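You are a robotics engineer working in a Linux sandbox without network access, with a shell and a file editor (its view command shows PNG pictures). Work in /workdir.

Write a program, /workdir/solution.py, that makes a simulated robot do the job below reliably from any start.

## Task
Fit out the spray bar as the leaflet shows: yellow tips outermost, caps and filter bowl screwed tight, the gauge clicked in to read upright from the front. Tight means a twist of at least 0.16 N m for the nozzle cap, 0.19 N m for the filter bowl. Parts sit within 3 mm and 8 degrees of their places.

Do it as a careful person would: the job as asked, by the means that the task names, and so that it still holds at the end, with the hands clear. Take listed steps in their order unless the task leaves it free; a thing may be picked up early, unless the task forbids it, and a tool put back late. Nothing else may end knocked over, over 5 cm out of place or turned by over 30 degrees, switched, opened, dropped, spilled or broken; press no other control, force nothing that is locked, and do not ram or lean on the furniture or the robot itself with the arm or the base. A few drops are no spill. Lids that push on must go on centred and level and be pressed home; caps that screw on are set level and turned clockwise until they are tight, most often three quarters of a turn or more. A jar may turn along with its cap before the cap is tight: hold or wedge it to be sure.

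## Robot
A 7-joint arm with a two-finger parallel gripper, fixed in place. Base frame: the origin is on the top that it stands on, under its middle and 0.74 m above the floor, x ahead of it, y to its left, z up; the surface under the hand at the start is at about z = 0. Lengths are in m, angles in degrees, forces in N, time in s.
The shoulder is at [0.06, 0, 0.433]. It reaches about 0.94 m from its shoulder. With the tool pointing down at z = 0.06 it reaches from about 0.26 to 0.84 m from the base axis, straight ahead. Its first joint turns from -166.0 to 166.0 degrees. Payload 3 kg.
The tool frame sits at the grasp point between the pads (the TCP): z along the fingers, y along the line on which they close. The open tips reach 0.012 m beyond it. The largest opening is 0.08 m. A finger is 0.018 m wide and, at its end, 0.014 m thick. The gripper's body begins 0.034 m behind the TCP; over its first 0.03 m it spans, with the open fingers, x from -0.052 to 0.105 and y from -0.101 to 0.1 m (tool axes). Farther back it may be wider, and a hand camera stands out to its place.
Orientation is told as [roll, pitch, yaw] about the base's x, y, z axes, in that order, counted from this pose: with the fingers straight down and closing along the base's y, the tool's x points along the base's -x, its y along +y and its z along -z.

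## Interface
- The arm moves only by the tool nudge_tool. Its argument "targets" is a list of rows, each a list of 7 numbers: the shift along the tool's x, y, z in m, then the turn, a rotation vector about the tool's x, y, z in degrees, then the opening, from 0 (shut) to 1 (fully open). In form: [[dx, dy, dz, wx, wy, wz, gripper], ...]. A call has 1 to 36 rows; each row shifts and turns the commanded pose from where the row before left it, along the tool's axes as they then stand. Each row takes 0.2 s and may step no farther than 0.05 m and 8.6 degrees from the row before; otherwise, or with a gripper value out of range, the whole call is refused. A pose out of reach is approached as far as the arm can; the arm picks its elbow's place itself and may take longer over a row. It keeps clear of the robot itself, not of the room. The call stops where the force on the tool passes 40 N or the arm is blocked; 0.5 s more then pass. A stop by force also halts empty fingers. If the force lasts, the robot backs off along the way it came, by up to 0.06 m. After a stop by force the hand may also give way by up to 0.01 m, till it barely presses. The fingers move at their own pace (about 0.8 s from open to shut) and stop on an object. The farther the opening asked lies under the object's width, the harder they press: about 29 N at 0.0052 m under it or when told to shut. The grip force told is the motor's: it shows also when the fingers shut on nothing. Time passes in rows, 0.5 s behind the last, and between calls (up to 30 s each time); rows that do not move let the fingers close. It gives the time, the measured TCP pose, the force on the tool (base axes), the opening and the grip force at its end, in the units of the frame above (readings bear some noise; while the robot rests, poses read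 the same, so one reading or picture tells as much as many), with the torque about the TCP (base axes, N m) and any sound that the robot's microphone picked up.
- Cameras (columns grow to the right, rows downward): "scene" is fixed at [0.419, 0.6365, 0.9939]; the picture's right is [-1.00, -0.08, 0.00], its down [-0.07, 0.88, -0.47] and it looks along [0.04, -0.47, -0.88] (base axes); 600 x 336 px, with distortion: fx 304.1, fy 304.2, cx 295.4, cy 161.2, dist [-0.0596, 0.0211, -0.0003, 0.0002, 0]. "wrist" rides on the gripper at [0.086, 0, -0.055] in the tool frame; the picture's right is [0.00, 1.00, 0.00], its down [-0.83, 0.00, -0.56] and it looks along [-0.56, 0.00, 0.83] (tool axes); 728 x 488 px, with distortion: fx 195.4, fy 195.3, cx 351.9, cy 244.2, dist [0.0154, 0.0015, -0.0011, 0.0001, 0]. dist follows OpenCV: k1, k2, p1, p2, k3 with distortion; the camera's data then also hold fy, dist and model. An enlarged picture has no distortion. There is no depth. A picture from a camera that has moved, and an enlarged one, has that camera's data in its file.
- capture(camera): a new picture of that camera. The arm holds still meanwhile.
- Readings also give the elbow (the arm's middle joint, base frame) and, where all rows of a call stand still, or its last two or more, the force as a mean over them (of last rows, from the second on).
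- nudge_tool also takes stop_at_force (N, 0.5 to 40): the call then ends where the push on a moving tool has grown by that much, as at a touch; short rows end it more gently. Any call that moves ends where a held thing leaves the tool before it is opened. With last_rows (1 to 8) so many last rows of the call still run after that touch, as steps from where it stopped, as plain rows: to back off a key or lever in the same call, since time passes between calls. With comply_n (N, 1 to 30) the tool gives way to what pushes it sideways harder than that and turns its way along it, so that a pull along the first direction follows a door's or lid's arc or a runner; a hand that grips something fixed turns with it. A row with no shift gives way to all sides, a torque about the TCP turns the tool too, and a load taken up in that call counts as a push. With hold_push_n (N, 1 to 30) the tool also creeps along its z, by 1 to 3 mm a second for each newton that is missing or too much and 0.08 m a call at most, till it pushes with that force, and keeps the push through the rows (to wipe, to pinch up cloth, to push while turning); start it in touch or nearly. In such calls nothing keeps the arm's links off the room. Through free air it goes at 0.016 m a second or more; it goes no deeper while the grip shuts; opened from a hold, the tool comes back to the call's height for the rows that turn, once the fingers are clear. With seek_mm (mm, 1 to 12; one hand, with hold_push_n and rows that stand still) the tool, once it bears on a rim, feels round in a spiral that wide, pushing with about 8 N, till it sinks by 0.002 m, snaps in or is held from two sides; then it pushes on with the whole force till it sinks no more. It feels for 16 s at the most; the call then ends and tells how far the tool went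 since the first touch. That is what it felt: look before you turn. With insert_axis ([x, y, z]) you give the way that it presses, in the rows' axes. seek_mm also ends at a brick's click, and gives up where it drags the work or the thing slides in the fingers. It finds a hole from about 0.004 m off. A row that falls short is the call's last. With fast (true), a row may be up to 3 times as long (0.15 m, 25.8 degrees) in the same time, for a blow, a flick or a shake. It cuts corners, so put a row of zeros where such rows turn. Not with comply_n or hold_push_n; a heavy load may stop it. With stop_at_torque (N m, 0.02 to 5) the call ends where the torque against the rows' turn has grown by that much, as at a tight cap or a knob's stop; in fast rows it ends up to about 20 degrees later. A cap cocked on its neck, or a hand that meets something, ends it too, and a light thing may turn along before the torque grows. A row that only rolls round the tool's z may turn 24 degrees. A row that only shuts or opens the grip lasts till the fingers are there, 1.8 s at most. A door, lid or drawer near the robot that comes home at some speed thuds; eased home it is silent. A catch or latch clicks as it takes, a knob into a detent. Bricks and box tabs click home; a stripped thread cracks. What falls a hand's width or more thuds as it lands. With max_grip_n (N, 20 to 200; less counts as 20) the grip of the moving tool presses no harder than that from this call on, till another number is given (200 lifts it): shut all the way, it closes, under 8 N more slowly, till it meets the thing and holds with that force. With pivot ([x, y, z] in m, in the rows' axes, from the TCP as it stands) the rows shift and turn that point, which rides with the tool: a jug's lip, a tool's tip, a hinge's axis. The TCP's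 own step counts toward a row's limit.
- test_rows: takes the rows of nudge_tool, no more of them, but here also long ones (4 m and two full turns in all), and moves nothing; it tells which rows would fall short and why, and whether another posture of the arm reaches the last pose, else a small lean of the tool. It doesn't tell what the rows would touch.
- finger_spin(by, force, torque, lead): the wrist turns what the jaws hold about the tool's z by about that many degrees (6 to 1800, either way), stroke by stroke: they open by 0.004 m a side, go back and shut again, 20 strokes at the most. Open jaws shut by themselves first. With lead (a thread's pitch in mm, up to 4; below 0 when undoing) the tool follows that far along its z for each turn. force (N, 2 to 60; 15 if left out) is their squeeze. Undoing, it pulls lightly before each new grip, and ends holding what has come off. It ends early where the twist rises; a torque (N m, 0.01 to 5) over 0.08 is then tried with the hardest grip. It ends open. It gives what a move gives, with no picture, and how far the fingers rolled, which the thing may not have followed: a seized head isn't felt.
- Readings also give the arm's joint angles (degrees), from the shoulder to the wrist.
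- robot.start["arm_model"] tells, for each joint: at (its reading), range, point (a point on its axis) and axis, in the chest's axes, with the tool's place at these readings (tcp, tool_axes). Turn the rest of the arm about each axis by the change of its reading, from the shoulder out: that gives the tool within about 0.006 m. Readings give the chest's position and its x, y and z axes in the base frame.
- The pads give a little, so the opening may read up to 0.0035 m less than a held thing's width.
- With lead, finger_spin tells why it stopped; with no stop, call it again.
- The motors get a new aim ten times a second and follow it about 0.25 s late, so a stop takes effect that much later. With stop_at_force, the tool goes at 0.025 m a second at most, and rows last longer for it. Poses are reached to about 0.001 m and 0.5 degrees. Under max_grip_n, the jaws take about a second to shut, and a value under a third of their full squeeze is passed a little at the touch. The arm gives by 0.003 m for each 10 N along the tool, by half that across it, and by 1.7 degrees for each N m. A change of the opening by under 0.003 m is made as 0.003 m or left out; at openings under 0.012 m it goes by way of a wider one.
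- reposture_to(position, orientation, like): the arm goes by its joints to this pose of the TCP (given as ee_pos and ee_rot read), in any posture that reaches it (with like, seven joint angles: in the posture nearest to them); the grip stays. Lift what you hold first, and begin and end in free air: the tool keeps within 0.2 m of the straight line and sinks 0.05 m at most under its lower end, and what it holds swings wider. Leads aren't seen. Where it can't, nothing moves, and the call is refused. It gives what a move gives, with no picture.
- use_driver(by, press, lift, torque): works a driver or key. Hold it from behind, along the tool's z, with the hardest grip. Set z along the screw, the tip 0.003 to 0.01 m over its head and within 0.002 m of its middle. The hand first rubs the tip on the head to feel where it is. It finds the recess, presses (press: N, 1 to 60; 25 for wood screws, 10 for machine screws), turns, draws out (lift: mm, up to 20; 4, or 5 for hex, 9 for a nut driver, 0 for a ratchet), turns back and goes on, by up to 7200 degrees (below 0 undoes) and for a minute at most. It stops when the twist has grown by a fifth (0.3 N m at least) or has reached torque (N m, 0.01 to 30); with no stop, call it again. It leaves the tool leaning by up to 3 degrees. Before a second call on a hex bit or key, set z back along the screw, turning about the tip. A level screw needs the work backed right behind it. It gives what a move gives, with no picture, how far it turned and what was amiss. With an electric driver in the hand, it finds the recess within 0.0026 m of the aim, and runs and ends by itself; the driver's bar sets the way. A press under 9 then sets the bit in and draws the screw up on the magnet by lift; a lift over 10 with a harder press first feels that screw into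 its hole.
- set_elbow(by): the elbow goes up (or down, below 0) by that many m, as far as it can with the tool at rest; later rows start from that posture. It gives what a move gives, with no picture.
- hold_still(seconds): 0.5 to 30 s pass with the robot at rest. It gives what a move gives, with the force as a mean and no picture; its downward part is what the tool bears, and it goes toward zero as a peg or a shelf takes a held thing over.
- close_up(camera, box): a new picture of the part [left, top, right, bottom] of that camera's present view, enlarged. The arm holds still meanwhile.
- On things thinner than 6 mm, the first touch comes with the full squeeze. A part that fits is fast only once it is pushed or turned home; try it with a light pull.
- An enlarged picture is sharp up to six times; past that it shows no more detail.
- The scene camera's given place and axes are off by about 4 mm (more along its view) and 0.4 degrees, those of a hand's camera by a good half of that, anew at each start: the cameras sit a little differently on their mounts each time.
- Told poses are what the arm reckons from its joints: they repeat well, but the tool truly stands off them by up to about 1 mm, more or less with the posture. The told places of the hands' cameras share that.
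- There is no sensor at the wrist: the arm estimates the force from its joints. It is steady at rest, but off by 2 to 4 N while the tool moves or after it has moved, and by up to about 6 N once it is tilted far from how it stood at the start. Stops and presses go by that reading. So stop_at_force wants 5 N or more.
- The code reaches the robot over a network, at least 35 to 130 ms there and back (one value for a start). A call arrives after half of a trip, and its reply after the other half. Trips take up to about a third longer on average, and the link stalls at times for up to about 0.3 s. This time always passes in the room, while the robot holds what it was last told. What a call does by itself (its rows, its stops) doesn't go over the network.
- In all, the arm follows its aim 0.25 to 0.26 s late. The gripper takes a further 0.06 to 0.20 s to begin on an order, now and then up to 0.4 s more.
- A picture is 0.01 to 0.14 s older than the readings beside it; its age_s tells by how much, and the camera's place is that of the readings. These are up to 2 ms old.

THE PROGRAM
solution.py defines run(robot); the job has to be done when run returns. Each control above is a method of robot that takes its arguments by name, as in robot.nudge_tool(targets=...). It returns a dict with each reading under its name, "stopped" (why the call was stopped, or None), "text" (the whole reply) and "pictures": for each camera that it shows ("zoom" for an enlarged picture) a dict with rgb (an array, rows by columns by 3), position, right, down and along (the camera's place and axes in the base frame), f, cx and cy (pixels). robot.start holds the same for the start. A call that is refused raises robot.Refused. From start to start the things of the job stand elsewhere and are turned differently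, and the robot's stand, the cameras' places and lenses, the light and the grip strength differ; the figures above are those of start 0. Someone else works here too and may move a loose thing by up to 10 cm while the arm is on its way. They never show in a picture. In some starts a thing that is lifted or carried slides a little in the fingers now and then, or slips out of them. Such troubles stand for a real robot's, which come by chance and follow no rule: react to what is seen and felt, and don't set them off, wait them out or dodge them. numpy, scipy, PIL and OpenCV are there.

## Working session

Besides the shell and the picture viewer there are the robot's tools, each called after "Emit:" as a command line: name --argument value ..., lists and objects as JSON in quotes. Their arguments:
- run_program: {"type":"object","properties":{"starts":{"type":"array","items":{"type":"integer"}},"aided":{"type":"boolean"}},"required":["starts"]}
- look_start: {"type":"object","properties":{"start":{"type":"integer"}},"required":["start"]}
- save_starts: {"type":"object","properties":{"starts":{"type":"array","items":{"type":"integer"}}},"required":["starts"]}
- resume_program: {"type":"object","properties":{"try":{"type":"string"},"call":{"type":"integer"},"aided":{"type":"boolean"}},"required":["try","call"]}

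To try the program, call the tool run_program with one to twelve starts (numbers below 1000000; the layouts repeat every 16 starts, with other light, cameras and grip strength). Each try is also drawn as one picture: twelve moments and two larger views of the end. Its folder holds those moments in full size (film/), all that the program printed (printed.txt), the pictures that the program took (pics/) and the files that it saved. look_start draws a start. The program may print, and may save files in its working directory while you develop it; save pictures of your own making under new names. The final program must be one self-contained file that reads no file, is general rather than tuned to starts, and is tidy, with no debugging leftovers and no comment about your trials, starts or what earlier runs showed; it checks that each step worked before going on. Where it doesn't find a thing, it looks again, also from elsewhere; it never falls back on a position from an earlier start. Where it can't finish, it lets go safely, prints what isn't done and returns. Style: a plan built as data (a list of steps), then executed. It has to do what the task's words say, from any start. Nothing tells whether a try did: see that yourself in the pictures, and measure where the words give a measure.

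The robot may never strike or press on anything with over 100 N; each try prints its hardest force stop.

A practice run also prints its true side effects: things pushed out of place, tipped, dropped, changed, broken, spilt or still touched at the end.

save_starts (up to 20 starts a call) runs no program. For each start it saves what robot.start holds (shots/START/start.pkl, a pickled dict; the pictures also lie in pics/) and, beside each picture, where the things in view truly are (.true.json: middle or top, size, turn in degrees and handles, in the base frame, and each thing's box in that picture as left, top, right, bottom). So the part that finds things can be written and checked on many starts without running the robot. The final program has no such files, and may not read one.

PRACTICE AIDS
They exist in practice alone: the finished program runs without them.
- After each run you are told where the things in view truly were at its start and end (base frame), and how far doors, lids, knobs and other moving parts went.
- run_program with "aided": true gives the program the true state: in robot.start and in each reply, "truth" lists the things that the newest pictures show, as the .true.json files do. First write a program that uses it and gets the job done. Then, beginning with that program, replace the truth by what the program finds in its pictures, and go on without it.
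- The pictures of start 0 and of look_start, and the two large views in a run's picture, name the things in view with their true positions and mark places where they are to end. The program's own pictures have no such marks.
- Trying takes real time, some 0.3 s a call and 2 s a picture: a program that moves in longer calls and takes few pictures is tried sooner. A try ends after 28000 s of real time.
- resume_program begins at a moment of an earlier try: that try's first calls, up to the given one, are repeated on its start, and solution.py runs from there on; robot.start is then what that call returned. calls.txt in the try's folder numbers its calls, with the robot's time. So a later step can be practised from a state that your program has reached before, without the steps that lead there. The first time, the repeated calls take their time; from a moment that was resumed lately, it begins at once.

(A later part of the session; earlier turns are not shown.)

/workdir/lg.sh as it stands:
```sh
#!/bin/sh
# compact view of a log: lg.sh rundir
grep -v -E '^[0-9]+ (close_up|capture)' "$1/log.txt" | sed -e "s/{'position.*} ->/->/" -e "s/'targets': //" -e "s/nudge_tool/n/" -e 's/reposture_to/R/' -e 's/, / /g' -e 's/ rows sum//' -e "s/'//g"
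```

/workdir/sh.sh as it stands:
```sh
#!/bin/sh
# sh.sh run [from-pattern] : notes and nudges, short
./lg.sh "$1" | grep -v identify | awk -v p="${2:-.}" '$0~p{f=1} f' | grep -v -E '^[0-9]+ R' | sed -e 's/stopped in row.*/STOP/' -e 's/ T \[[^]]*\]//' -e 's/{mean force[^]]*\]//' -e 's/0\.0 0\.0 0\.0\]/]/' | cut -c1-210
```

```bash
cd /workdir; cat src/c_bench.py
```

```text
# ---------------------------------------------------------------- the parts and the bar

@dataclass(eq=False)
class Kind:
    """A kind of part. Heights are in m from its foot; entry, catch and seat are heights of its foot above the bench."""
    name: str
    count: int
    shape: Shape            # as seen loose
    colour: str             # the mask that shows it
    mark: float             # the height of what that mask shows
    width: float            # where it is gripped
    grip: float             # the height for the middle of the pads
    lowest: float           # the pads stay above this height
    entry: float            # where it begins to overlap what it goes onto
    catch: float            # below this it has found its way in
    seat: float             # where it belongs
    guide: tuple            # the shape of what it goes onto, and the height of that
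    held: Shape = None      # as seen in the hand, if that differs
    fitted: Shape = None    # as seen on the bar, if that differs
    tilts: tuple = (0,)     # how far its axis rises when it lies on its side
    squeeze: float = 0.     # the opening that holds it
    torque: float = 0.      # the twist to screw it on with
    push: float = 7.        # the force to seat it with
    stride: float = 0.      # the opening with which the fingertips press it home
    slack: float = 0.       # how far it may tilt when it is let go on the bench
    play: float = 0.0006    # how far it may seem to shift in the fingers without having slid
    perch: float = 0.       # the height of its foot on a stand of its own

    def __post_init__(self):
        self.held, self.fitted = self.held or self.shape, self.fitted or self.shape
        self.waist = self.shape.z[np.abs(2 * self.shape.r - self.width) < 0.0006][[0, -1]]

    def resting_poses(self, point, mark, support=0., tilts=()):
        """The ways a part may rest with its mark over a point: first upright, then upside down and on its side."""
        axes = [UP] if self in REVERSIBLE else [UP, -UP]
        axes += [level(heading) * np.cos(np.radians(tilt)) + UP * np.sin(np.radians(tilt))
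                 for tilt in tilts or self.tilts for heading in range(0, 360, 15)]
        poses = [Pose(point - axis * mark, axis) for axis in axes]
        return [Pose(pose.foot + UP * (support - self.shape.lowest_point(pose)), pose.axis) for pose in poses]


STRAINER_HEAD = [(10.5, 24, 1), (10.5, 32, 1), (5.2, 32, 1), (5.2, 41, 1), (3.9, 43, 1), (0, 43, 1)]
TIP_OUTLINE = [(0, 0, 0), (10.5, 0, 1), (10.5, 3.1, 1), (9.7, 4, 1), (7.8, 4, 1), (7.8, 17.6, 1), (4.9, 22, 1), (2.5, 22, 1),
               (0, 22, 0)]
SEAL_OUTLINE = [(0, 0, 0), (9.9, 0, 1), (10.5, 0.6, 1), (10.5, 3.4, 1), (9.9, 4, 1)]
ELEMENT_HEAD = [(13, 42, 0), (13, 54.5, 1), (11.6, 56, 1), (0, 56, 1)]
PORT_BORE, NECK_BORE, COUPLER_BORE = (disc(7.05), 0.0735), (disc(13.6), 0.0590), (disc(5.3), 0.0650)
BARE_STRAINER = Shape('red', [(0, 24, 0), *STRAINER_HEAD])
SEALED_STRAINER = Shape('red', [(0, 24, 0), *STRAINER_HEAD[:2], (10.5, 35.4, 0), (9.9, 36, 0), (5.2, 36, 0), *STRAINER_HEAD[3:]])
COVERED_STRAINER = Shape('red', [(0, 24, 0), *STRAINER_HEAD[:2], (10.5, 40, 0), (0, 40, 0)])
STANDING_ELEMENT = Shape('green', [(0, 20, 0), (13, 20, 0), *ELEMENT_HEAD], 0.08)

STRAINER = Kind('strainer', 4, Shape('red', [(0, 0, 0), (5.5, 0, 1), (6.5, 1.5, 1), (6.5, 6.2, 1), (6.5, 20, 0), (6.5, 24, 1),
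                                             *STRAINER_HEAD]),
                'red', mark=0.031, width=0.021, grip=0.0335, lowest=0.025, entry=0.074, catch=0.060, seat=0.050,
                guide=PORT_BORE, fitted=BARE_STRAINER, tilts=(10,))
SEAL = Kind('seal', 4, Shape('dark', [*SEAL_OUTLINE, (0, 4, 1)], 0.25),
            'black', mark=0.003, width=0.021, grip=0.005, lowest=-0.002, entry=0.093, catch=0.089, seat=0.082,
            guide=(BARE_STRAINER, 0.050), tilts=(0,), squeeze=0.0195, slack=60, perch=0.015,
            held=Shape('dark', [(5.7, 0, 0), *SEAL_OUTLINE[1:], (5.7, 4, 1), (5.7, 0, 1)], 0.25),
            fitted=Band('dark', [*SEAL_OUTLINE, (5.2, 4, 1), (5.2, 9, 0), (3.9, 11, 0), (0, 11, 0)]))
YELLOW_TIP, BLUE_TIP = (
    Kind(f'{colour} tip', 2, Shape(colour, TIP_OUTLINE, flanks=False), colour, mark=0.010, width=0.0156, grip=0.014,
         lowest=0.0054, entry=0.093, catch=0.090, seat=0.086, guide=(SEALED_STRAINER, 0.050), tilts=(-10,), slack=22)
    for colour in ('yellow', 'blue'))
CAP = Kind('cap', 4, Sleeve('dark', [(0, 0, 0), (16.4, 0, 1), (17.05, 2, 1), (17.05, 24.3, 1), (16.6, 25, 1), (16.6, 27, 1),
                                     (15.8, 28, 1), (0, 28, 1)]),
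           'black', mark=0.020, width=0.034, grip=0.017, lowest=0.005, entry=0.108, catch=0.078, seat=0.0655,
           guide=(COVERED_STRAINER, 0.050), torque=0.28, slack=22, play=0.001)
ELEMENT = Kind('filter element', 1, Shape('green', [(0, 0, 0), (11.6, 0, 1), (13, 1.5, 1), (13, 14, 1), *ELEMENT_HEAD], 0.08),
               'green', mark=0.050, width=0.026, grip=0.046, lowest=0.036, entry=0.060, catch=0.052, seat=0.044,
               guide=NECK_BORE, fitted=STANDING_ELEMENT)
BOWL = Kind('filter bowl', 1, Shape('pale', [(0, 0, 0), (23.4, 0, 1), (23.4, 17.2, 1), (21.3, 17.2, 1), (21.2, 55.6, 1),
                                             (17.2, 60, 1), (13.9, 61, 1), (0, 61, 1)], 0.06),
            'pale', mark=0.025, width=0.0425, grip=0.040, lowest=0.025, entry=0.100, catch=0.064, seat=0.0515,
            guide=(STANDING_ELEMENT, 0.044), tilts=(-3, -56), torque=0.32, slack=10, play=0.0016)
GAUGE = Kind('gauge', 1, Dial('yellow', [(0, 0, 0), (3.8, 0, 1), (4.8, 1, 1), (4.8, 18, 1), (8, 18, 1), (8, 26, 1), (25, 26, 0),
                                         (25, 48, 0), (0, 48, 0)]),
             'pale', mark=0.048, width=0.050, grip=0.039, lowest=0.028, entry=0.066, catch=0.056, seat=0.048,
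             guide=COUPLER_BORE, tilts=(0, 38), push=26., stride=0.034, play=0., perch=0.007)
KINDS = (STRAINER, SEAL, YELLOW_TIP, BLUE_TIP, CAP, ELEMENT, GAUGE, BOWL)
REVERSIBLE = (SEAL, ELEMENT)

# The bar's frame: from the filter neck along the bar, and away from its label. Sockets: place, radius, top, bore.
SOCKETS = {'neck': (0., 0.018, 0.060, NECK_BORE), 'coupler': (0.337, 0.011, 0.066, COUPLER_BORE),
           **{f'port {k + 1}': (0.0745 + 0.065 * k, 0.015, 0.074, PORT_BORE) for k in range(4)}}
BAR_HEIGHT = 0.044
STEM_MARK, STEM_RADIUS = 0.018, 0.008


def patch(xs, ys, height=0.):
    return lattice(xs, ys, [height])


def rim(length, width):
    """Points round a rectangle on the bench."""
    return np.vstack([patch(np.linspace(-0.45, 0.45, 12) * length, [-width / 2, width / 2]),
                      patch([-length / 2, length / 2], np.linspace(-0.4, 0.4, 5) * width)])


# What the fixed things look like from above: points of one height each, their mask, and how much they count.
BAR_LOOK = [(patch(np.linspace(-0.015, 0.32, 14), [-0.01, 0.01], 0.045), 'grey', 1.),
            (rim(0.416, 0.072) + (0.164, 0, 0), 'other', 1.),
            (rim(0.448, 0.104) + (0.164, 0, 0), 'bench', 1.),
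            (patch([0.33, 0.337, 0.344], [-0.007, 0, 0.007], 0.06), 'yellow', 0.5)]
TRAY_LOOK = [(rim(0.19, 0.093), 'pale', 1.), (rim(0.218, 0.121), 'bench', 1.)]
LEAFLET_LOOK = [(patch(np.linspace(-0.205, 0.205, 24), [0.005, 0.03]), 'other', 1.),
                (patch(np.linspace(-0.2, 0.2, 24), [-0.005, -0.02]), 'bench', 1.),
                (patch([-0.23, -0.215, 0.215, 0.23], [0.005, 0.015]), 'bench', 0.3)]


class Overview:
    """The masks of several views, laid out on level planes."""
    CELL, CORNER, CELLS = 0.004, np.array([-0.6, -1.1]), np.array([450, 550])

    def __init__(self, views, tint):
        self.views, self.masks, self.planes = views, [sort_pixels(view, tint) for view in views], {}
        self.places = lattice(*map(np.arange, self.CELLS)) * self.CELL + self.CORNER

    def plane(self, colour, height):
        """Bench is what any view shows as bench; another colour has to show in all views."""
        if (colour, height) not in self.planes:
            points = np.c_[self.places, np.full(len(self.places), height)]
            seen, shown = np.zeros((2, len(points)))
            for view, masks in zip(self.views, self.masks):
                pixels = view.project(points)
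                free = ~view.cover([box.grown(0.002) for box in view.blockers + ROBOT_BODY[:2]])
                visible = ndimage.map_coordinates(free, pixels.T[::-1], order=0) & (view.camera.inner(points)[:, 2] > 0.05)
                seen += visible
                shown += visible * sample(np.float32(masks[colour]), pixels)
            plane = np.minimum(shown, 1) if colour == 'bench' else shown / np.maximum(seen, 1)
            self.planes[colour, height] = np.float32(plane).reshape(self.CELLS)
        return self.planes[colour, height]

    def scores(self, look, places, heading):
        total = 0.
        for points, colour, weight in look:
            cells = (places[:, None] + (points @ turn(UP * heading).T)[:, :2] - self.CORNER) / self.CELL
            total += weight * cv2.remap(self.plane(colour, points[0, 2]), np.float32(cells[..., ::-1]), None,
                                        cv2.INTER_LINEAR).mean(1)
        return total / sum(weight for _, _, weight in look)

    def match(self, look, places, headings):
        """The frame on the bench where a look fits best, and how well."""
        for _ in range(2):
            scores = np.array([self.scores(look, places, heading) for heading in headings])
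            row, column = np.unravel_index(scores.argmax(), scores.shape)
            place, heading = places[column], headings[row]
            places, headings = place + lattice(*[np.arange(-12, 13, 2) * MM] * 2), heading + np.arange(-3, 3.1, 0.5)
        return Frame.on_bench(*place, heading), scores.max()

    def where(self, colour, height, stride=2):
        """The places that show a colour."""
        shown = self.plane(colour, height)[::stride, ::stride] > 0.6
        return self.places.reshape(*self.CELLS, 2)[::stride, ::stride][shown]

    def bench_top(self):
        """The bench's top as a flat box."""
        green = cv2.morphologyEx(np.uint8(self.plane('bench', 0.) > 0.6), cv2.MORPH_OPEN, np.ones((5, 5)))
        labels, _ = ndimage.label(cv2.dilate(green, np.ones((7, 7))))
        largest = (labels == np.bincount(labels[labels > 0]).argmax()) & (green > 0)
        middle, size, heading = cv2.minAreaRect(np.float32(self.places[largest.ravel()]))
        return Box(Frame.on_bench(*middle, heading), np.r_[size, 0] / -2 - UP * 0.1, np.r_[size, 0] / 2)


# ---------------------------------------------------------------- what stands where

@dataclass(eq=False)
class Thing:
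    kind: Kind
    pose: Pose
    socket: str = None
    floor: float = 0.

    @property
    def solid(self):
        return Cylinder(self.pose, self.kind.shape.radius, self.kind.shape.height)

    @property
    def shape(self):
        return self.kind.fitted if self.socket else self.kind.shape

    def settle(self):
        """Raises a pose that was measured as sunk into the floor."""
        self.pose = Pose(self.pose.foot + UP * max(self.floor - self.kind.shape.lowest_point(self.pose), 0), self.pose.axis)


class Bench:
    """The fixed things, the loose parts and the parts on the bar."""

    def __init__(self, views):
        self.tint = bench_tint(views)
        overview = Overview(views, self.tint)
        self.top = overview.bench_top()
        places = overview.where('grey', 0.045)
        places = places[self.holds(places)]
        if not len(places):
            raise Trouble('the spray bar was not found')
        self.bar, bar_score = overview.match(BAR_LOOK, places, np.arange(0, 360, 3))
        heading = bearing(self.bar.axes[:, 0])
        around = self.bar.outer(patch(np.arange(-0.45, 0.65, 0.008), np.arange(-0.3, 0.3, 0.008)))[:, :2]
        tray, tray_score = overview.match(TRAY_LOOK, around, heading + np.arange(-90, 90, 6))
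        behind = self.bar.outer(patch(np.arange(-0.3, 0.6, 0.008), np.arange(0.06, 0.33, 0.008)))[:, :2]
        leaflet, leaflet_score = overview.match(LEAFLET_LOOK, behind, heading + np.arange(-30, 31, 3))
        if min(bar_score, tray_score, leaflet_score) < 0.7:
            raise Trouble('the spray bar, the tray or the leaflet was not found')
        self.tray = Box(tray, (-0.102, -0.053, 0), (0.102, 0.053, 0.005))
        self.leaflet = [Box(leaflet @ Frame(np.zeros(3), turn([-30, 0, 0])), (-0.215, -0.003, 0), (0.215, 0.008, 0.31)),
                        Box(leaflet, (-0.215, 0, 0), (0.215, 0.196, 0.003))]
        self.loose, self.fitted, self.doubted, self.perches, self.handled = [], [], [], [], set()
        self.elusive, self.refuted = None, []

    def holds(self, places, margin=0.):
        """Which places lie on the bench's top."""
        return (np.abs(self.top.frame.inner(np.c_[places, 0 * places[:, 0]]))[:, :2] < self.top.high[:2] - margin).all(1)

    def socket(self, name, height=0.):
        return Pose(self.bar.outer([SOCKETS[name][0], 0, height]), UP)

    def slabs(self):
        """The fixed things with a flat top: the bar, its foot plate, the tray and the foot of the gauge's stand."""
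        return [Box(self.bar, (-0.025, -0.022, 0), (0.357, 0.021, BAR_HEIGHT)),
                Box(self.bar, (-0.051, -0.043, 0), (0.379, 0.043, 0.004)), self.tray,
                *(Box(BASE.shifted(place), (-0.032, -0.032, 0), (0.032, 0.032, 0.005))
                  for kind, place in self.perches if kind is GAUGE)]

    def fittings(self):
        """The sockets on top of the bar, the hose barb at its end and the two dark feet under it."""
        level_ones = [((-0.052, 0, 0.022), 0, 0.011, 0.027),
                      ((0.037, -0.025, 0.008), 90, 0.014, 0.05), ((0.307, -0.025, 0.008), 90, 0.014, 0.05)]
        return [*(Cylinder(self.socket(name), radius, top) for name, (_, radius, top, _) in SOCKETS.items()),
                *(Cylinder(Pose(np.array(end), level(heading)).outer(self.bar), *size) for end, heading, *size in level_ones)]

    def posts(self):
        """What rises from the stands: the gauge's holder, the pegs of the seals and the cups across from them."""
        posts = []
        for kind, place in self.perches:
            across = self.tray.frame.axes[:, 1] * np.sign(self.tray.frame.inner(place)[1])
            posts += [Cylinder(Pose(place - across * offset, UP), radius, height) for offset, radius, height in
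                      ([(0, 0.011, 0.028)] if kind is GAUGE else [(0, 0.0075, 0.015), (0, 0.0045, 0.025), (0.052, 0.012, 0.02)])]
        return posts

    def walls(self):
        """Walls are taken to stand at every edge of the bench but the robot's."""
        robot = self.top.frame.inner(np.zeros(3))
        sides = sorted(np.vstack([np.eye(3)[:2], -np.eye(3)[:2]]), key=lambda side: np.abs(side) @ self.top.high - side @ robot)
        return [Box(self.top.frame.shifted(self.top.frame.axes @ side * (np.abs(side) @ self.top.high + 2)), [-2] * 3, [2] * 3)
                for side in sides[1:]]

    def obstacles(self, but=None, floor=0.):
        """Everything that stands on or round the bench, but what shares the axis of a given pose.
        Tops that are no higher than a given floor count as a little lower."""
        solids = [*self.fittings(), *self.posts(), *(thing.solid for thing in self.loose + self.fitted + self.doubted)]
        solids = [solid for solid in solids if but is None or np.linalg.norm((solid.pose.foot - but.foot)[:2]) > 0.005]
        slabs = [Box(slab.frame, slab.low, slab.high - UP * 0.008 * (slab.high[2] < floor + 0.001)) for slab in self.slabs()]
        return [*solids, *slabs, *self.leaflet, *self.walls(), *ROBOT_BODY]

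    def screens(self, eye, point, radius, but=None):
        """What may stand in the way of a look at a ball round a point."""
        return [solid for solid in self.obstacles(but or Pose(point, UP)) if solid.hides(eye, point[None], radius)]

    def align_bar(self, sightings):
        """Lays the bar's frame through the sockets that were seen, given as (name, place)."""
        along = np.array([SOCKETS[name][0] for name, _ in sightings])
        if len(along) < 3 or np.ptp(along) < 0.12:
            raise Trouble('the sockets of the spray bar were not found')
        places = np.array([place[:2] for _, place in sightings])
        heading = bearing((along - along.mean()) @ places)
        self.bar = Frame.on_bench(*np.median(places - along[:, None] * level(heading)[:2], 0), heading)

    def shift_bar(self, by):
        self.bar = self.bar.shifted(by)
        for thing in self.fitted:
            thing.pose = Pose(thing.pose.foot + by, thing.pose.axis)

    def floor(self, point):
        """The height of the top that lies under a point."""
        return max([slab.high[2] for slab in self.slabs()
                    if slab.high[2] < point[2] and slab.distance(point * (1, 1, 0)) < 0.002], default=0.)

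    def is_perched(self, kind, point):
        """Whether a part at a point sits on its stand. Each stand is known by the part that was first seen on it."""
        gaps = [np.linalg.norm((place - point)[:2]) for other, place in self.perches if other is kind]
        unknown = len(gaps) < kind.count and (kind is GAUGE or self.tray.distance(point * (1, 1, 0)) < 0.003)
        return kind.perch > 0 and (unknown or min(gaps, default=1) < 0.005)

    def supports(self, kind, view, pixel, mark):
        """The heights that a part may rest at if its mark lies at a pixel."""
        if self.is_perched(kind, view.point_at(pixel, kind.perch + mark)):
            return [kind.perch]
        low, high = (self.floor(view.point_at(pixel, height + min(mark, 0.03))) for height in (0.004, BAR_HEIGHT))
        return [low, high] if high == BAR_HEIGHT and kind in self.handled else [low]

    @staticmethod
    def candidates(kind, view, pixel, mark, support, tilts=()):
        """The resting poses of a part whose mark lies at a pixel, each shifted onto the edges, with its score."""
        for pose in kind.resting_poses(view.point_at(pixel, support + mark), mark, support, tilts):
            shift = view.point_at(pixel, pose.at(mark)[2]) - pose.at(mark)
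            yield kind.shape.search(Pose(pose.foot + shift, pose.axis), view, 0.014)

    def identify(self, kind, view, pixel, mark):
        """The best pose of a part whose mark lies at a pixel, and its quality."""
        shape, fits, others = kind.shape, [], []
        for support in self.supports(kind, view, pixel, mark):
            for pose, score in self.candidates(kind, view, pixel, mark, support):
                if pose.axis[2] < 0.999:
                    others.append((pose, score))
                    continue
                fits.append(shape.fit(pose, view, (0.004, 0.004, 0.002)))
                if fits[-1][1] > 0.85:
                    return fits[-1]
        for pose, _ in sorted(others, key=lambda found: -found[1])[:3]:
            pose, quality = shape.fit(pose, view, (0.004, 0.004, 0.001), (3, 3, 10) if pose.is_lying else (0, 0, 0))
            fits.append((pose, quality - 0.08))
        if kind is self.elusive:
            fits = [(pose, quality - 0.15 * self.proved_wrong(pose))
                    for pose, quality in fits + self.leaning_fits(kind, view, pixel, mark)]
        return max(fits, key=lambda fitted: fitted[1])

    def leaning_fits(self, kind, view, pixel, mark):
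        """Poses at any tilt, with their qualities, for a part that may lean on something."""
        tilts = range(0 if kind in REVERSIBLE else -60, 61, 20)
        found = self.candidates(kind, view, pixel, mark, self.floor(view.point_at(pixel, 0.02)), tilts)
        fits = [kind.held.fit(pose, view, (0.004, 0.004, 0.004), (12, 12, 12))
                for pose, _ in sorted(found, key=lambda found: -found[1])[:8]]
        return [(pose, quality - 0.1) for pose, quality in fits]

    def proved_wrong(self, pose):
        """Whether a closer look has shown in this step that no part has such a pose."""
        return any(abs(wrong.axis @ pose.axis) > 0.96 and np.linalg.norm(wrong.foot - pose.foot) < 0.008
                   for wrong in self.refuted)

    def at_hand(self, kind):
        return [thing for thing in self.loose if thing.kind is kind]

    def missing(self, kind):
        return kind.count - sum(thing.kind is kind for thing in self.loose + self.fitted)

    def notice(self, view, zoom, but=None):
        """Brings the list of loose parts up to date with a whole picture; zoom gives enlarged views of it.
        Only parts of a kind that has been handled can have come to lie on the bar."""
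        masks = sort_pixels(view, self.tint)
        screens = view.cover([box.grown(0.003) for box in (*view.blockers, *ROBOT_BODY[:2], *self.leaflet)])
        body, plate, *stands = (slab.grown(0.002) for slab in self.slabs())
        flanks = view.cover([body]) & ~view.cover([body], BAR_HEIGHT)
        for kind in KINDS:
            neutral = kind.colour in ('black', 'pale')
            fittings, bar = (view.cover(solids, -0.005 if neutral else kind.mark)
                             for solids in (self.fittings(), [body] + [plate] * neutral))
            look_alikes = {GAUGE: stands[:1], BOWL: stands}.get(kind, [])
            hidden = screens | fittings | view.cover([stand.grown(0.006) for stand in look_alikes])
            mask = ndimage.binary_fill_holes(masks[kind.colour]) & ~hidden
            doubtful = [thing for thing in self.at_hand(kind)
                        if thing is not but and self.looks_amiss(thing, view, hidden | bar)]
            self.loose = [thing for thing in self.loose if thing not in doubtful]
            passed_over = flanks & neutral if kind in self.handled and kind.colour != 'pale' else bar
            self.find_new(kind, view, zoom, mask & ~passed_over, kind.mark, min(kind.shape.radius, 0.015))
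            for thing in doubtful:
                spot = view.cover([thing.solid])
                if self.missing(kind) and self.is_vacant(thing.pose.at(kind.mark)) and (spot & mask).sum() > 0.1 * spot.sum():
                    self.loose.append(thing)
        self.find_new(GAUGE, view, zoom, masks['yellow'] & ~screens & ~view.cover(self.fittings()), STEM_MARK, STEM_RADIUS)

    def looks_amiss(self, thing, view, hidden):
        """Whether a part's place is in plain view, but the part doesn't show there."""
        shape, spot = thing.shape, view.cover([thing.solid])
        others = view.cover([other.solid for other in self.loose + self.fitted if other is not thing])
        if not view.shows(thing.solid.skin(1)).all() or (spot & (hidden | others)).sum() > 0.2 * spot.sum() \
                or np.linalg.norm(thing.pose.foot - view.camera.origin) > 0.4:
            return False
        return shape.likeness(shape.search(thing.pose, view, 0.006)[0], view) < 0.55

    def is_vacant(self, point):
        return all(np.linalg.norm(point - thing.pose.at(thing.kind.mark)) > 0.014 for thing in self.loose)

    def find_new(self, kind, view, zoom, mask, mark, size):
        """Looks closely at the blobs of about that size which no known part accounts for."""
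        for _ in range(12):
            if not self.missing(kind):
                return
            known = [thing.solid.grown(0.004) for thing in self.loose + self.fitted + self.doubted
                     if thing.kind.colour == kind.colour or kind.colour in ('black', 'pale')]
            mask = mask & ~view.cover(known)
            depth = ndimage.gaussian_filter(ndimage.distance_transform_edt(mask), 1)
            peaks = np.argwhere((depth == ndimage.maximum_filter(depth, 7)) & (depth > 0.9))[:, ::-1]
            points = np.array([view.point_at(peak, mark) for peak in peaks]).reshape(-1, 3)
            sizes = (depth[peaks[:, 1], peaks[:, 0]] + 0.7) / np.array([view.pixels_per_metre(point) for point in points])
            likely = np.flatnonzero(self.holds(points[:, :2], 0.008) & (sizes > 0.45 * size) & (sizes < 2.2 * kind.shape.radius))
            if not len(likely):
                return
            index = likely[sizes[likely].argmax()]
            close = zoom(points[index], 0.06 + 1.5 * kind.shape.height)
            close.blockers += self.screens(close.camera.origin, points[index], kind.shape.height)
            pose, quality = self.identify(kind, close, close.project(points[index]), mark)
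            pose = kind.shape.righted(pose, close)
            middle = pose.at(kind.shape.height / 2)
            thing = Thing(kind, pose, floor=self.floor(np.r_[middle[:2], kind.shape.lowest_point(pose) + 0.008]))
            if quality > (0.66 if kind.colour == 'black' else 0.55) and self.is_vacant(pose.at(kind.mark)) \
                    and close.shows(thing.solid.skin(0.01) + UP * 0.003).mean() > 0.5 \
                    and self.holds(middle[None, :2], 0.008)[0]:
                self.loose.append(thing)
                if self.is_perched(kind, pose.foot) \
                        and all(np.linalg.norm((place - pose.foot)[:2]) > 0.02 for _, place in self.perches):
                    self.perches.append((kind, pose.foot * (1, 1, 0)))
            spot = view.cover([Cylinder(Pose(points[index] - UP * size, UP), 1.3 * size, 2 * size)])
            mask = mask & ~spot
```

```bash
cd /workdir; sed -n 308,333p src/f_work.py; cat vw.py; cat x_hang.py; cat build.sh; cat rg.sh; ls src/ x_*; cat off.py
```

```text
    def set_down(self):
        """Stands the part on a free spot, or lays it there if the hand cannot lean that far.
        Failing that, or if it is held askew, it goes down as it came up; at last with the hand more upright."""
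        arm, load, kind = self.arm, self.load, self.load.kind
        lean, lean_now = upright_lean(load.held), upright_lean(Pose(np.zeros(3), UP).inner(arm.tool))
        leans = [lean - np.sign(lean) * tilt for tilt in (0, kind.slack / 2, kind.slack, 90, 80, 100, 110)]
        square = [tool_axes(0, lean) for lean in leans if -62 < lean < 40 and not load.askew]
        for axes in [*square, arm.tool.axes, tool_axes(0, lean_now / 2), tool_axes(0)]:
            for spot in self.planner.free_spots(kind, arm.tool.origin):
                goals = [self.resting_frame(turn(UP * heading) @ axes, spot) for heading in HEADINGS]
                ways = self.planner.ways(goals, 0.006, 0.072, load.opening, self.bench.obstacles(), load.points)
                if ways and ways[0].cost < 4:
                    return self.lower(min(ways, key=lambda way: way.cost + abs(self.misturn(way.goal.axes)) / 45), spot)
        raise Trouble(f'there is no room to put the {kind.name} down')

    def resting_frame(self, axes, spot):
        """The tool's frame with which the part in it just touches the bench at a spot."""
        shape, pose = self.load.kind.shape, self.load.held.outer(Frame(np.zeros(3), axes))
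        lowest_pad = (axes @ PAD_MIDDLE)[2] - pad_reach(axes[2])
        return Frame(spot - np.r_[pose.at(shape.height / 2)[:2], min(shape.lowest_point(pose), lowest_pad - 0.001)], axes)

    def lower(self, way, spot):
        arm, bench, kind = self.arm, self.bench, self.load.kind
        with self.visit(way):
            with suppress(Trouble):
"""viewer: vw.py rundir call [call ...] -> v/a.png ; list: vw.py rundir"""
import sys, pickle, numpy as np, cv2
from lib import *
def load(run):
    out=[]
    with open(run+'/views.pkl','rb') as f:
        while True:
            try: out.append(pickle.load(f))
            except EOFError: break
    return out
def mkview(d):
    pic=dict(d['pic']); pic['rgb']=cv2.imdecode(pic.pop('jpg'),cv2.IMREAD_COLOR)
    tool=Frame(**d['tool'])
    v=View(pic,Frame(**d['camera']),[Box(tool@b.frame,b.low,b.high) for b in finger_boxes(d['gap'])+HAND_BODY[:1]]); v.tool=tool; v.rgb=pic['rgb']; v.call=d['call']; v.name=d['name']; v.gap=d['gap']
    return v
def views_of(run):
    return {d['call']:d for d in load(run) if 'pic' in d}
def draw(v,pairs,img=None,scale=1):
    img=v.rgb.copy() if img is None else img
    for shape,pose,col in pairs:
        p=shape.contour(pose,v)[0]
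        for x,y in v.project(p): cv2.circle(img,(int(round(x*16)),int(round(y*16))),14,col,-1,cv2.LINE_AA,4)
    return img
def sheet(imgs,cols=3,size=(546,366),out='v/a.png'):
    imgs=[cv2.resize(i,size,interpolation=cv2.INTER_AREA) for i in imgs]
    cols=min(cols,len(imgs))
    while len(imgs)%cols: imgs.append(np.zeros_like(imgs[0]))
    cv2.imwrite(out,np.vstack([np.hstack(imgs[k:k+cols]) for k in range(0,len(imgs),cols)])[...,::-1])
if __name__=='__main__':
    D=load(sys.argv[1]); args=[a for a in sys.argv[2:] if not a.startswith('-')]
    if not args:
        print(' '.join(f"{d['call']}:{d['name'][:9]}" for d in D if 'pic' in d and d['name']!='find_new')); sys.exit()
    imgs=[]
    for c in map(int,args):
        d=min((d for d in D if 'pic' in d),key=lambda d:abs(d['call']-c)); v=mkview(d)
        fits=[f for f in D if f.get('fit')==d['call']]
        img=v.rgb.copy()
        if '-g' in sys.argv: img=(255*(img/255.)**.55).astype(np.uint8)
        if fits and '-n' not in sys.argv:
            f=max(fits,key=lambda f:f['q']); img=draw(v,[(Shape(*f['shape']),Pose(**f['pose']),(255,0,255))],img)
        cv2.putText(img,f"{d['call']} {d['name']}"+(f" q{max(f['q'] for f in fits):.2f}" if fits else ''),(5,22),0,.75,(255,255,255),2)
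        imgs.append(img)
    sheet(imgs,*((2,(728,488)) if len(imgs)<=4 and '-s' not in sys.argv else (3,(485,325))))

PLAN[:] = [(k, f'port {p}') for p in (1, 2, 3, 4) for k in (STRAINER, SEAL)]
_fs = Fitter.find_seat; _seen = Counter(); _rng = np.random.default_rng(int(_time.time() * 1e3) % 2**31)
def _fs2(self, kind, socket):
    p = _fs(self, kind, socket); _seen[kind, socket] += 1
    if kind is SEAL and _seen[kind, socket] <= 2:
        d = level(_rng.uniform(0, 360)) * _rng.uniform(.0022, .0036); _T['tap'].note('OFFSET', _R(d * 1e3))
        return Pose(p.foot + d, p.axis)
    return p
Fitter.find_seat = _fs2
#!/bin/sh
# build.sh            -> dev build (logs);  build.sh extra.py -> dev build with an extra file;  build.sh final -> clean build
cd /workdir
if [ "$1" = final ]; then cat src/*.py > solution.py; else cat src/*.py dev_common.py dev_wrap.py "$@" > solution.py; fi
python -m py_compile solution.py
#!/bin/sh
# rg.sh run from to [width] : short log between two calls
./sh.sh "runs/$1" | awk -v a=$2 -v b=$3 '$1+0>=a {f=1} $1+0>b{f=0} f' | sed -e 's/ q\[[^]]*\]//' -e 's/stop_at_force/sf/' -e 's/{*stops so far.*//' | cut -c1-${4:-165}
x_drop.py
x_end.py
x_four.py
x_gauge.py
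x_hang.py
x_last.py
x_leaf.py
x_probe.py
x_res.py
x_rest.py
x_s3.py
x_seal.py
x_seek.py
x_survey.py
x_tip.py

src/:
a_geometry.py
b_vision.py
c_bench.py
d_arm.py
e_plan.py
f_work.py
"""offline planner harness: fitter('runs/X') -> Fitter with the surveyed bench"""
from lib import *
class Stub:
    Refused=Exception
    def __init__(s,start): s.start=start
def fitter(run):
    d=pickle.load(open(run+'/bench.pkl','rb'))
    f=Fitter(Stub(d['start'])); b=Bench.__new__(Bench)
    b.tint=d['tint']; b.bar=Frame(**d['bar']); b.top,b.tray,*b.leaflet=[Box(Frame(**fr),lo,hi) for fr,lo,hi in d['boxes']]
    L=b.leaflet[1].frame; b.leaflet=[Box(L @ Frame(np.zeros(3), turn([-30, 0, 0])), (-0.215, -0.003, 0), (0.215, 0.008, 0.31)),Box(L, (-0.215, 0, 0), (0.215, 0.196, 0.003))]
    K={k.name:k for k in KINDS}
    b.loose=[Thing(K[n],Pose(**p)) for n,p in d['loose']]; b.fitted=[]; b.doubted=[]; b.handled=set(); b.elusive=None; b.refuted=[]
    b.perches=[(K[n],p) for n,p in d['perches']] if 'perches' in d else [(t.kind,t.pose.foot*(1,1,0)) for t in b.loose if t.kind.perch]
    for t in b.loose: t.floor=.005*bool(t.kind.perch)
    f.bench=b; f.planner=Planner(f.arm,b); return f
R=lambda x,n=0: np.round(np.asarray(x,float),n).tolist()
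def fw(x): return f"h{x.heading%360:.0f} l{np.degrees(np.arctan2(-x.goal.axes[2,0],-x.goal.axes[2,2])):.0f} hov{R(x.hover*1e3)} c{x.cost:.2f} q{R(x.posture)}"
def near(f,x,y): return min(f.bench.loose,key=lambda t:np.linalg.norm(t.pose.foot[:2]-(x,y)))
```

```bash
cd /workdir; cat dev_wrap.py | head -80; ls runs | tail -30; ./rg.sh 059_start253 770 830 200 | head -60; ./rg.sh 059_start257 540 600 200 | head -50
```

```text
# ======== dev only
_R = lambda x, n=1: np.round(np.asarray(x, float), n).tolist()
def _fmt(x):
    if isinstance(x, Pose): return f"P{_R(x.foot * 1e3)}" + ('' if x.axis[2] > .99999 else f"ax{_R(x.axis, 3)}")
    if isinstance(x, Way): return f"Way({'ASKEW ' * x.askew}at {_R(x.goal.origin * 1e3)} h{x.heading % 360:.0f} l{np.degrees(np.arctan2(-x.goal.axes[2, 0], -x.goal.axes[2, 2])):.0f} hov{_R(x.hover * 1e3, 0)} c{x.cost:.2f} q{_R(x.posture, 0)})"
    if isinstance(x, Frame): return f"F{_R(x.origin * 1e3)} h{(bearing(x.axes[:, 1]) - 90) % 360:.1f}"
    if isinstance(x, Thing): return x.kind.name + _fmt(x.pose)
    if isinstance(x, Kind): return x.name
    if isinstance(x, Shape): return 'S' + x.channel
    if isinstance(x, (tuple, list)): return '(' + ' '.join(map(_fmt, x)) + ')'
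    if isinstance(x, np.ndarray): return str(_R(x, 3))
    if isinstance(x, (float, np.floating)): return f'{x:.3g}'
    if isinstance(x, View): return 'view'
    if callable(x): return 'fn'
    return str(x)
_T = {}
def _true(c):
    L = _T['tap'].truth
    L = L.get('things', []) if isinstance(L, dict) else L
    L = [t for t in L if 'centre' in t]
    if not L: return ''
    t = min(L, key=lambda t: np.linalg.norm(t['centre'] - c))
    return f" TRUE {t['name'].split()[-1]} d{_R((t['centre'] - c) * 1e3)} tilt {t.get('tilt')} yaw {t.get('yaw')}" if np.linalg.norm(t['centre'] - c) < .03 else ' TRUE none'
def _wrap(cls, name, enter=False, after=None):
    f = getattr(cls, name)
    def g(self, *a, **k):
        if enter: _T['tap'].note('>', name, _fmt(a))
        t = _time.process_time()
        try: r = f(self, *a, **k)
        except Trouble as e:
            if not getattr(e, 'said', 0): _T['tap'].note('!! TROUBLE in', name, e); e.said = 1
            raise
        if after: _T['tap'].note(name, after(self, r, *a))
        elif not enter: _T['tap'].note(name, _fmt(a), '->', _fmt(r), f'{_time.process_time() - t:.1f}s' if _time.process_time() - t > 1 else '')
        return r
    setattr(cls, name, g)
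_look = Arm.look
def _look2(self, point=None, width=None):
    import sys
    keep = self.picture; got = []
    self.picture = lambda *a: got.append(keep(*a)) or got[0]
    try: v = _look(self, point, width)
    finally: del self.picture
    pic = dict(got[0]); pic['jpg'] = cv2.imencode('.jpg', pic.pop('rgb'), [cv2.IMWRITE_JPEG_QUALITY, 97, cv2.IMWRITE_JPEG_SAMPLING_FACTOR, cv2.IMWRITE_JPEG_SAMPLING_FACTOR_444])[1]
    _pickle.dump(dict(name=sys._getframe(1).f_code.co_name, pic=pic, camera=v.camera.__dict__, tool=v.tool.__dict__, gap=self.gap, point=point, call=_T['tap'].n, truth=_T['tap'].truth), _T['views']); _T['views'].flush()
    return v
Arm.look = _look2
_fit = Shape.fit
def _fit2(self, pose, view, *a, **k):
    r = _fit(self, pose, view, *a, **k)
    _pickle.dump(dict(fit=_T['tap'].n, shape=(self.channel, np.c_[self.r * 1e3, self.z * 1e3, np.r_[0, self.coloured]], self.contrast, self.flanks), start=pose.__dict__, pose=r[0].__dict__, q=r[1]), _T['views'])
    return r
Shape.fit = _fit2
for _n in ('fit', 'take', 'put', 'set_down', 'lower', 'look_at', 'screw', 'recover', 'press_home', 'inspect', 'lift_off', 'retire', 'search'): _wrap(Fitter, _n, True)
for _n in ('choose', 'way_to_socket', 'push_down', 'sight_sockets'): _wrap(Fitter, _n)
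_wrap(Shape, 'locate', after=lambda sh, r, p, *a: _fmt(sh) + _fmt(p) + '->' + _fmt(r[:2]) + _true(r[0].at(sh.height / 2)))
def _likes(cls):
    f = cls.likeness
    def g(self, pose, view):
        r = _T['like'] = f(self, pose, view); _T['pose'] = pose; return r
    cls.likeness = g
_likes(Shape); _likes(Dial)
_wrap(Fitter, 'measure_load', after=lambda s, r: f"like {_T['like']:.2f} d{_R((_T['pose'].inner(s.arm.tool).foot - s.load.held.foot) * 1e3)} " + _fmt(s.load.held) + f' lean {upright_lean(s.load.held):.1f} tilt {angle_between(s.load.held.outer(s.arm.tool).axis, UP):.1f}' + _true(s.load.held.outer(s.arm.tool).at(s.load.kind.shape.height / 2)) + (f' needle {bearing(s.arm.tool.axes @ s.load.needle) - bearing(s.bench.bar.axes[:, 0]):.1f}' if s.load.needle is not None else ''))
_wrap(Bench, 'identify', after=lambda s, r, k, *a: k.name + _fmt(r))
_wrap(Bench, 'notice', after=lambda s, r, *a: ' '.join(str(sum(t.kind is k for t in s.loose)) for k in KINDS))
_wrap(Bench, 'align_bar', after=lambda s, r, S: _fmt(s.bar) + str([(n, _R(s.bar.inner(p) * 1e3 - (SOCKETS[n][0] * 1e3, 0, SOCKETS[n][3][1] * 1e3))) for n, p in S]))
def _dump(s, r):
    b = s.bench
    _pickle.dump(dict(start={k: v for k, v in _T['tap'].start.items() if k != 'truth'}, tint=b.tint, bar=b.bar.__dict__, boxes=[(x.frame.__dict__, x.low, x.high) for x in (b.top, b.tray, *b.leaflet)],
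                      loose=[(t.kind.name, t.pose.__dict__) for t in b.loose], perches=[(k.name, p) for k, p in b.perches]), open('bench.pkl', 'wb'))
    return _fmt(b.loose) + ' mount ' + str(_R(s.arm.mount.origin * 1e3, 2))
_wrap(Fitter, 'survey', after=_dump)
_run = run
def run(robot):
    _T['tap'] = Tap(robot); _T['views'] = open('views.pkl', 'wb')
    try: _run(_T['tap'])
    finally: _T['views'].close()
055_start233
055_start234
055_start235
056_start225
056_start236
056_start237
056_start238
057_start239
057_start240
057_start241
057_start242
057_start243
057_start244
057_start245
057_start246
057_start247
057_start248
057_start249
057_start250
058_start247
058_start248
058_start249
059_start248
059_start251
059_start252
059_start253
059_start254
059_start255
059_start257
059_start258
771 n {1 [-0.2 -0.2 0.0 ] g 32.0} -> 953.9 [-0.0191 -0.4836 0.0861] [0.0 0.1 -99.9] F [-0.3 -1.2 -0.8] gap 0.0323 0.0    
772 n {7 [0.0 0.0 63.1 ] g 32.0 sf: 10} -> 957.0 [-0.0189 -0.4843 0.023] [0.0 0.1 -99.9] F [-0.5 -1.8 1.4] gap 0.0323 0.0    
773 n {3 [0.0 0.0 10.0 ] g 32.0 sf: 10} -> 958.1 [-0.0188 -0.4837 0.0137] [0.0 0.1 -99.9] F [0.2 -1.9 -0.2] gap 0.0323 0.1    
  # locate SdarkP[-19.3 -484.0 -1.1]->(P[-19.4 -483.8 -0.5] 1) TRUE seal d[0.4 0.8 0.5] tilt 0 yaw 123.0
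776 n {1 [0.0 0.0 0.0 ] g 19.5} -> 960.2 [-0.0188 -0.4837 0.0138] [0.0 0.1 -99.9] F [0.3 -1.8 0.1] gap 0.0195 0.6   } 
777 n {2 [0.0 0.0 -10.0 ] g 19.5 sf: 18} -> 961.2 [-0.0191 -0.4846 0.0236] [0.0 0.0 -99.9] F [1.1 -0.9 -1.8] gap 0.0195 1.3    
778 n {1 [0.0 0.0 0.0 ] g 19.5} -> 961.9 [-0.019 -0.4844 0.0233] [0.0 0.1 -99.9] F [1.2 -0.9 -1.8] gap 0.0195 1.0   } 
779 n {4 [0.0 0.0 -63.1 ] g 19.5} -> 963.3 [-0.0196 -0.4839 0.087] [0.0 0.0 -99.9] F [0.3 -1.3 -1.0] gap 0.0195 0.7    
  # measure_load like 1.00 d[0.2 0.1 0.5] P[-0.3 -0.0 14.3]ax[0.002 0.0 -1.0] lean -0.1 tilt 0.0 TRUE seal d[0.6 1.1 0.7] tilt 0 yaw 123.0
  # way_to_socket (port 4) -> Way(at [269.0 -299.8 96.3] h300 l-0 hov[3.0 -4.0 27.0] c0.01) 
  # > put (port 4 Way(at [269.0 -299.8 96.3] h300 l-0 hov[3.0 -4.0 27.0] c0.01))
  # measure_load like 1.00 d[0.3 0.1 0.4] P[-0.3 0.0 14.3]ax[0.002 0.0 -1.0] lean -0.1 tilt 0.1 TRUE seal d[-0.3 0.3 1.2] tilt 0 yaw 163.0
  # locate SredP[269.1 -300.0 50.0]->(P[268.0 -299.9 49.5] 1) TRUE strainer d[-0.0 -0.1 1.0] tilt 0 yaw -104.0
  # OFFSET [0.5 -2.6 0.0]
788 n {2 [3.1 -1.7 12.0 0.0 -0.0 -0.0] g 19.5} -> 970.8 [0.2682 -0.302 0.1112] [0.1 0.0 -60.3] F [0.1 -3.1 0.1] gap 0.0195 1.1    
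789 n {3 [-0.0 -0.0 8.0 ] g 19.5 sf: 7.0} -> 972.0 [0.2684 -0.3023 0.1035] [0.1 0.0 -60.3] F [-0.1 -1.1 1.9] gap 0.0198 2.0    
790 n {9 [-0.0 -0.0 10.1 ] g 19.5 sf: 7.0} -> 974.3 [0.2689 -0.3026 0.0948] [0.1 0.0 -60.3] F [-1.6 1.4 2.9] gap 0.0201 3.1    
  # push_down (F[268.4 -302.3 96.3] h300.0 7) -> -0.00146 
791 n {1 [0.0 0.0 0.0 ] g 32.0} -> 975.3 [0.2688 -0.3023 0.0936] [0.1 0.0 -59.8] F [-0.5 -1.0 0.0] gap 0.0321 0.1   } 
792 n {3 [-0.0 0.0 -16.5 ] g 32.0} -> 976.4 [0.2681 -0.3022 0.11] [0.1 0.0 -59.8] F [0.0 -1.5 -1.9] gap 0.0321 0.1    
793 n {1 [-0.7 0.5 -1.3 0.0 -0.0 0.5] g 32.0} -> 977.2 [0.2692 -0.303 0.1109] [0.1 0.0 -60.3] F [0.0 -2.5 -2.2] gap 0.0321 0.0    
794 n {1 [-5.0 0.0 -12.0 ] g 32.0} -> 978.0 [0.2722 -0.3064 0.123] [0.1 0.0 -60.3] F [0.2 -3.4 0.9] gap 0.0321 0.0    
  # locate SdarkP[268.6 -302.5 82.0]->(P[267.4 -299.8 83.6]ax[0.024 0.027 0.999] 1) TRUE seal d[0.4 -1.4 -5.1] tilt 0 yaw 165.0
  # > retire ()
541 n {1 [-0.6 0.3 0.3 ] g 32.0} -> 639.2 [0.6977 -0.2854 0.082] [-0.2 -0.1 -29.8] F [-0.3 0.5 1.0] gap 0.0318 0.0   
542 n {5 [0.0 0.0 47.0 ] g 32.0 sf: 10} -> 641.7 [0.6979 -0.2854 0.0344] [-0.2 -0.1 -29.8] F [1.1 0.1 -0.8] gap 0.0318 0.1   
543 n {3 [0.0 0.0 10.0 ] g 32.0 sf: 10} -> 642.9 [0.6984 -0.2857 0.0249] [-0.2 0.0 -29.8] F [0.0 1.6 0.4] gap 0.0318 0.1   
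  # locate SdarkP[698.0 -285.8 14.7]->(P[697.9 -285.6 15.5] 0.952) TRUE seal d[-0.9 1.6 -0.5] tilt 0 yaw 180.0
546 n {1 [0.0 0.0 0.0 ] g 19.5} -> 645.7 [0.6983 -0.2858 0.0249] [-0.2 -0.1 -29.8] F [0.1 1.5 0.4] gap 0.0208 6.0    
547 n {3 [0.0 0.0 -10.3 ] g 19.5 sf: 18} -> 646.9 [0.6983 -0.2856 0.0351] [-0.2 -0.1 -29.8] F [1.1 1.0 -0.4] gap 0.0208 5.9   
548 n {1 [0.0 0.0 0.0 ] g 19.5} -> 647.7 [0.6982 -0.2856 0.0349] [-0.2 -0.1 -29.8] F [1.2 0.8 -0.5] gap 0.0208 6.1    
549 n {3 [0.0 0.0 -47.0 ] g 19.5} -> 648.9 [0.6976 -0.2856 0.0819] [-0.2 0.0 -29.8] F [-0.3 1.0 -1.9] gap 0.0208 6.2   
  # measure_load like 0.97 d[-0.2 -0.0 0.3] P[0.7 -0.0 7.9]ax[0.004 0.0 -1.0] lean -0.3 tilt 0.4 TRUE seal d[-0.5 1.5 -1.2] tilt 3 yaw 180.0
  # way_to_socket (port 3) -> Way(at [332.8 -301.5 89.9] h310 l-0 hov[3.0 -4.0 27.0] c0.01) 
  # > put (port 3 Way(at [332.8 -301.5 89.9] h310 l-0 hov[3.0 -4.0 27.0] c0.01))
  # measure_load like 1.00 d[-0.3 0.6 0.1] P[0.7 -0.0 7.9]ax[0.004 -0.0 -1.0] lean -0.3 tilt 0.1 TRUE seal d[0.6 1.2 -1.0] tilt 3 yaw 160.0
  # locate SredP[332.3 -300.9 50.0]->(P[333.3 -300.0 50.1] 1) TRUE strainer d[-0.3 0.0 0.4] tilt 0 yaw -133.0
  # OFFSET [0.0 3.5 0.0]
558 n {2 [7.7 3.6 12.0 -0.0 0.0 -0.0] g 19.5} -> 657.9 [0.3343 -0.2973 0.1053] [0.0 0.2 -49.8] F [0.2 -0.6 -0.4] gap 0.0208 6.3   
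559 n {3 [-0.0 0.0 8.0 ] g 19.5 sf: 7.0} -> 659.0 [0.3338 -0.2977 0.0981] [0.0 0.2 -49.8] F [-1.6 0.9 2.9] gap 0.0206 5.7   
560 n {9 [-0.0 0.0 10.1 ] g 19.5 sf: 7.0} -> 660.9 [0.3338 -0.2979 0.0949] [0.0 0.2 -49.8] F [0.2 1.6 -0.7] gap 0.0205 5.1 STOP
561 n {7 [-0.0 -0.0 8.1 -0.0 0.1 0.2] g 19.5 sf: 7.0} -> 662.3 [0.3336 -0.2974 0.0949] [0.0 0.2 -49.8] F [1.2 2.4 0.4] gap 0.0205 5.8 STOP
  # push_down (F[333.8 -297.1 89.9] h310.0 7) -> 0.00496 
562 n {1 [0.0 0.0 0.0 ] g 32.0} -> 663.2 [0.3335 -0.2974 0.0949] [0.0 0.2 -50.3] F [1.2 1.3 -1.2] gap 0.0325 0.1    
563 n {2 [0.0 0.0 -10.0 ] g 32.0} -> 664.2 [0.3335 -0.2972 0.1046] [0.0 0.2 -50.3] F [-0.6 0.6 -0.9] gap 0.0325 0.1   
564 n {1 [-5.0 -0.0 -12.0 ] g 32.0} -> 665.0 [0.3371 -0.3011 0.1167] [0.0 0.2 -50.3] F [0.3 0.7 -0.6] gap 0.0325 0.1   
  # locate SdarkP[333.3 -296.5 82.0]->(P[332.3 -299.5 83.5]ax[-0.021 0.029 0.999] 0.467) TRUE seal d[0.8 2.3 2.0] tilt 45 yaw 159.0
  # locate SdarkP[333.3 -296.5 82.0]->(P[332.4 -299.2 83.5]ax[-0.008 0.025 1.0] 0.4) TRUE seal d[0.6 2.1 2.0] tilt 45 yaw 159.0
  # > lift_off (sealP[333.3 -296.5 82.0])
  # locate SdarkP[333.3 -296.5 82.0]->(P[332.2 -299.4 83.3]ax[-0.001 0.025 1.0] 0.4) TRUE seal d[0.8 2.2 2.2] tilt 45 yaw 159.0
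  # locate SredP[332.3 -300.9 50.0]->(P[332.6 -300.3 50.3] 0.714) TRUE strainer d[0.4 0.3 0.2] tilt 0 yaw -134.0
575 n {1 [0.0 0.0 0.0 ] g 38.0} -> 679.5 [0.3334 -0.2963 0.125] [0.0 0.2 -49.8] F [0.0 0.8 -0.5] gap 0.0385 0.2    
576 n {9 [0.0 0.0 27.0 ] g 38.0 sf: 7} -> 681.9 [0.3331 -0.2962 0.0978] [0.0 0.3 -49.8] F [0.6 1.1 -0.5] gap 0.0385 0.0   
577 n {1 [0.0 0.0 0.0 ] g 19.5} -> 682.9 [0.3331 -0.2963 0.0978] [0.0 0.2 -49.8] F [0.4 0.8 -0.4] gap 0.0202 2.3    
578 n {3 [0.0 0.0 -15.0 ] g 19.5 sf: 18} -> 684.1 [0.3333 -0.2962 0.1128] [0.0 0.3 -49.8] F [1.2 0.8 -0.5] gap 0.0202 2.5   
579 n {1 [0.0 0.0 0.0 ] g 19.5} -> 684.9 [0.3334 -0.2964 0.1127] [0.0 0.3 -49.8] F [1.3 0.9 -0.5] gap 0.0202 2.0    
580 n {1 [0.0 0.0 -12.0 ] g 19.5} -> 685.7 [0.333 -0.2961 0.1251] [0.0 0.2 -49.8] F [-0.1 0.6 -0.9] gap 0.0202 1.9   
  # > set_down ()
  # > lower (Way(at [539.7 -159.8 13.0] h340 l-0 hov[0.0 0.0 72.0] c0.00) [0.54 -0.16 0.0])
  # measure_load like 0.71 d[146.8 -201.8 25.6] P[-0.4 -0.1 9.8]ax[0.005 -0.0 -1.0] lean -0.3 tilt 0.1 TRUE none
583 n {7 [-0.2 0.0 66.0 ] g 19.5 sf: 10} -> 693.3 [0.5398 -0.1597 0.0192] [-0.1 0.2 -19.9] F [0.6 0.7 -1.1] gap 0.0202 2.6   
584 n {4 [-0.0 0.0 7.0 ] g 19.5 sf: 6} -> 694.6 [0.5397 -0.16 0.013] [-0.1 0.2 -19.9] F [1.2 -0.6 1.8] gap 0.0202 1.8   
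585 n {1 [0.0 0.0 0.0 ] g 38.0} -> 695.6 [0.54 -0.16 0.0129] [0.0 0.1 -19.9] F [0.6 0.2 3.4] gap 0.038 0.0    
586 n {1 [0.0 0.0 -7.0 ] g 38.0} -> 696.4 [0.5396 -0.1601 0.0194] [-0.1 0.2 -19.9] F [0.4 -0.1 -1.3] gap 0.0382 0.1   
587 n {4 [0.2 0.0 -66.0 ] g 38.0} -> 697.8 [0.539 -0.1595 0.0858] [-0.1 0.1 -19.9] F [1.3 0.4 -0.6] gap 0.0382 0.1   
  # notice 1 2 2 2 4 1 1 1
  # locate SdarkP[333.3 -296.5 82.0]->(P[333.1 -299.8 82.0]ax[-0.015 0.005 1.0] 0) TRUE strainer d[0.0 -0.3 -15.5] tilt 0 yaw -135.0
  # locate SredP[332.3 -300.9 50.0]->(P[333.2 -299.8 50.3] 1) TRUE strainer d[-0.2 -0.2 0.2] tilt 0 yaw -135.0
  # !! TROUBLE in put the seal is not in its place
  # > recover ()
596 hold_still {seconds: 2.0} -> 707.6 [0.3331 -0.2961 0.1248] [0.1 -0.1 -10.1] F [0.7 1.7 -0.1] gap 0.0382 0.0    
  # > look_at ([0.333 -0.296 0.125] 0.22)
598 n {1 [0.0 0.0 0.0 ] g 80.0} -> 711.5 [0.3327 -0.2961 0.22] [-0.1 14.9 -47.3] F [-0.2 0.0 -0.8] gap 0.0796 0.2    
  # notice 1 2 2 2 4 1 1 1
```

```bash
cd /workdir; ls runs/*/views.pkl | awk -F/ '{print substr($2,1,3)}' | uniq -c | tr '\n' ' '; for r in runs/059_*; do echo $r; grep -n "locate SdarkP\[[^]]* 82.0\]" $r/printed.txt $r/*.log 2>/dev/null | cut -c1-170; done | head -150; ls runs/059_start253; cat sh.sh
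```

```text
      1 009       1 010       1 011       1 012       1 013       1 016       1 017       1 020       3 021       6 023       2 027       2 028       6 030       1 033      10 034       6 035       2 036       2 037       2 038       4 041       8 042       8 043       4 044       6 045       4 046      12 047       1 048       4 049       2 052       1 054       3 058       8 059 runs/059_start248
runs/059_start251
runs/059_start252
runs/059_start253
runs/059_start254
runs/059_start255
runs/059_start257
runs/059_start258
bench.pkl
calls.txt
film
film.png
log.txt
pics
printed.txt
solution.py
views.pkl
#!/bin/sh
# sh.sh run [from-pattern] : notes and nudges, short
./lg.sh "$1" | grep -v identify | awk -v p="${2:-.}" '$0~p{f=1} f' | grep -v -E '^[0-9]+ R' | sed -e 's/stopped in row.*/STOP/' -e 's/ T \[[^]]*\]//' -e 's/{mean force[^]]*\]//' -e 's/0\.0 0\.0 0\.0\]/]/' | cut -c1-210
```

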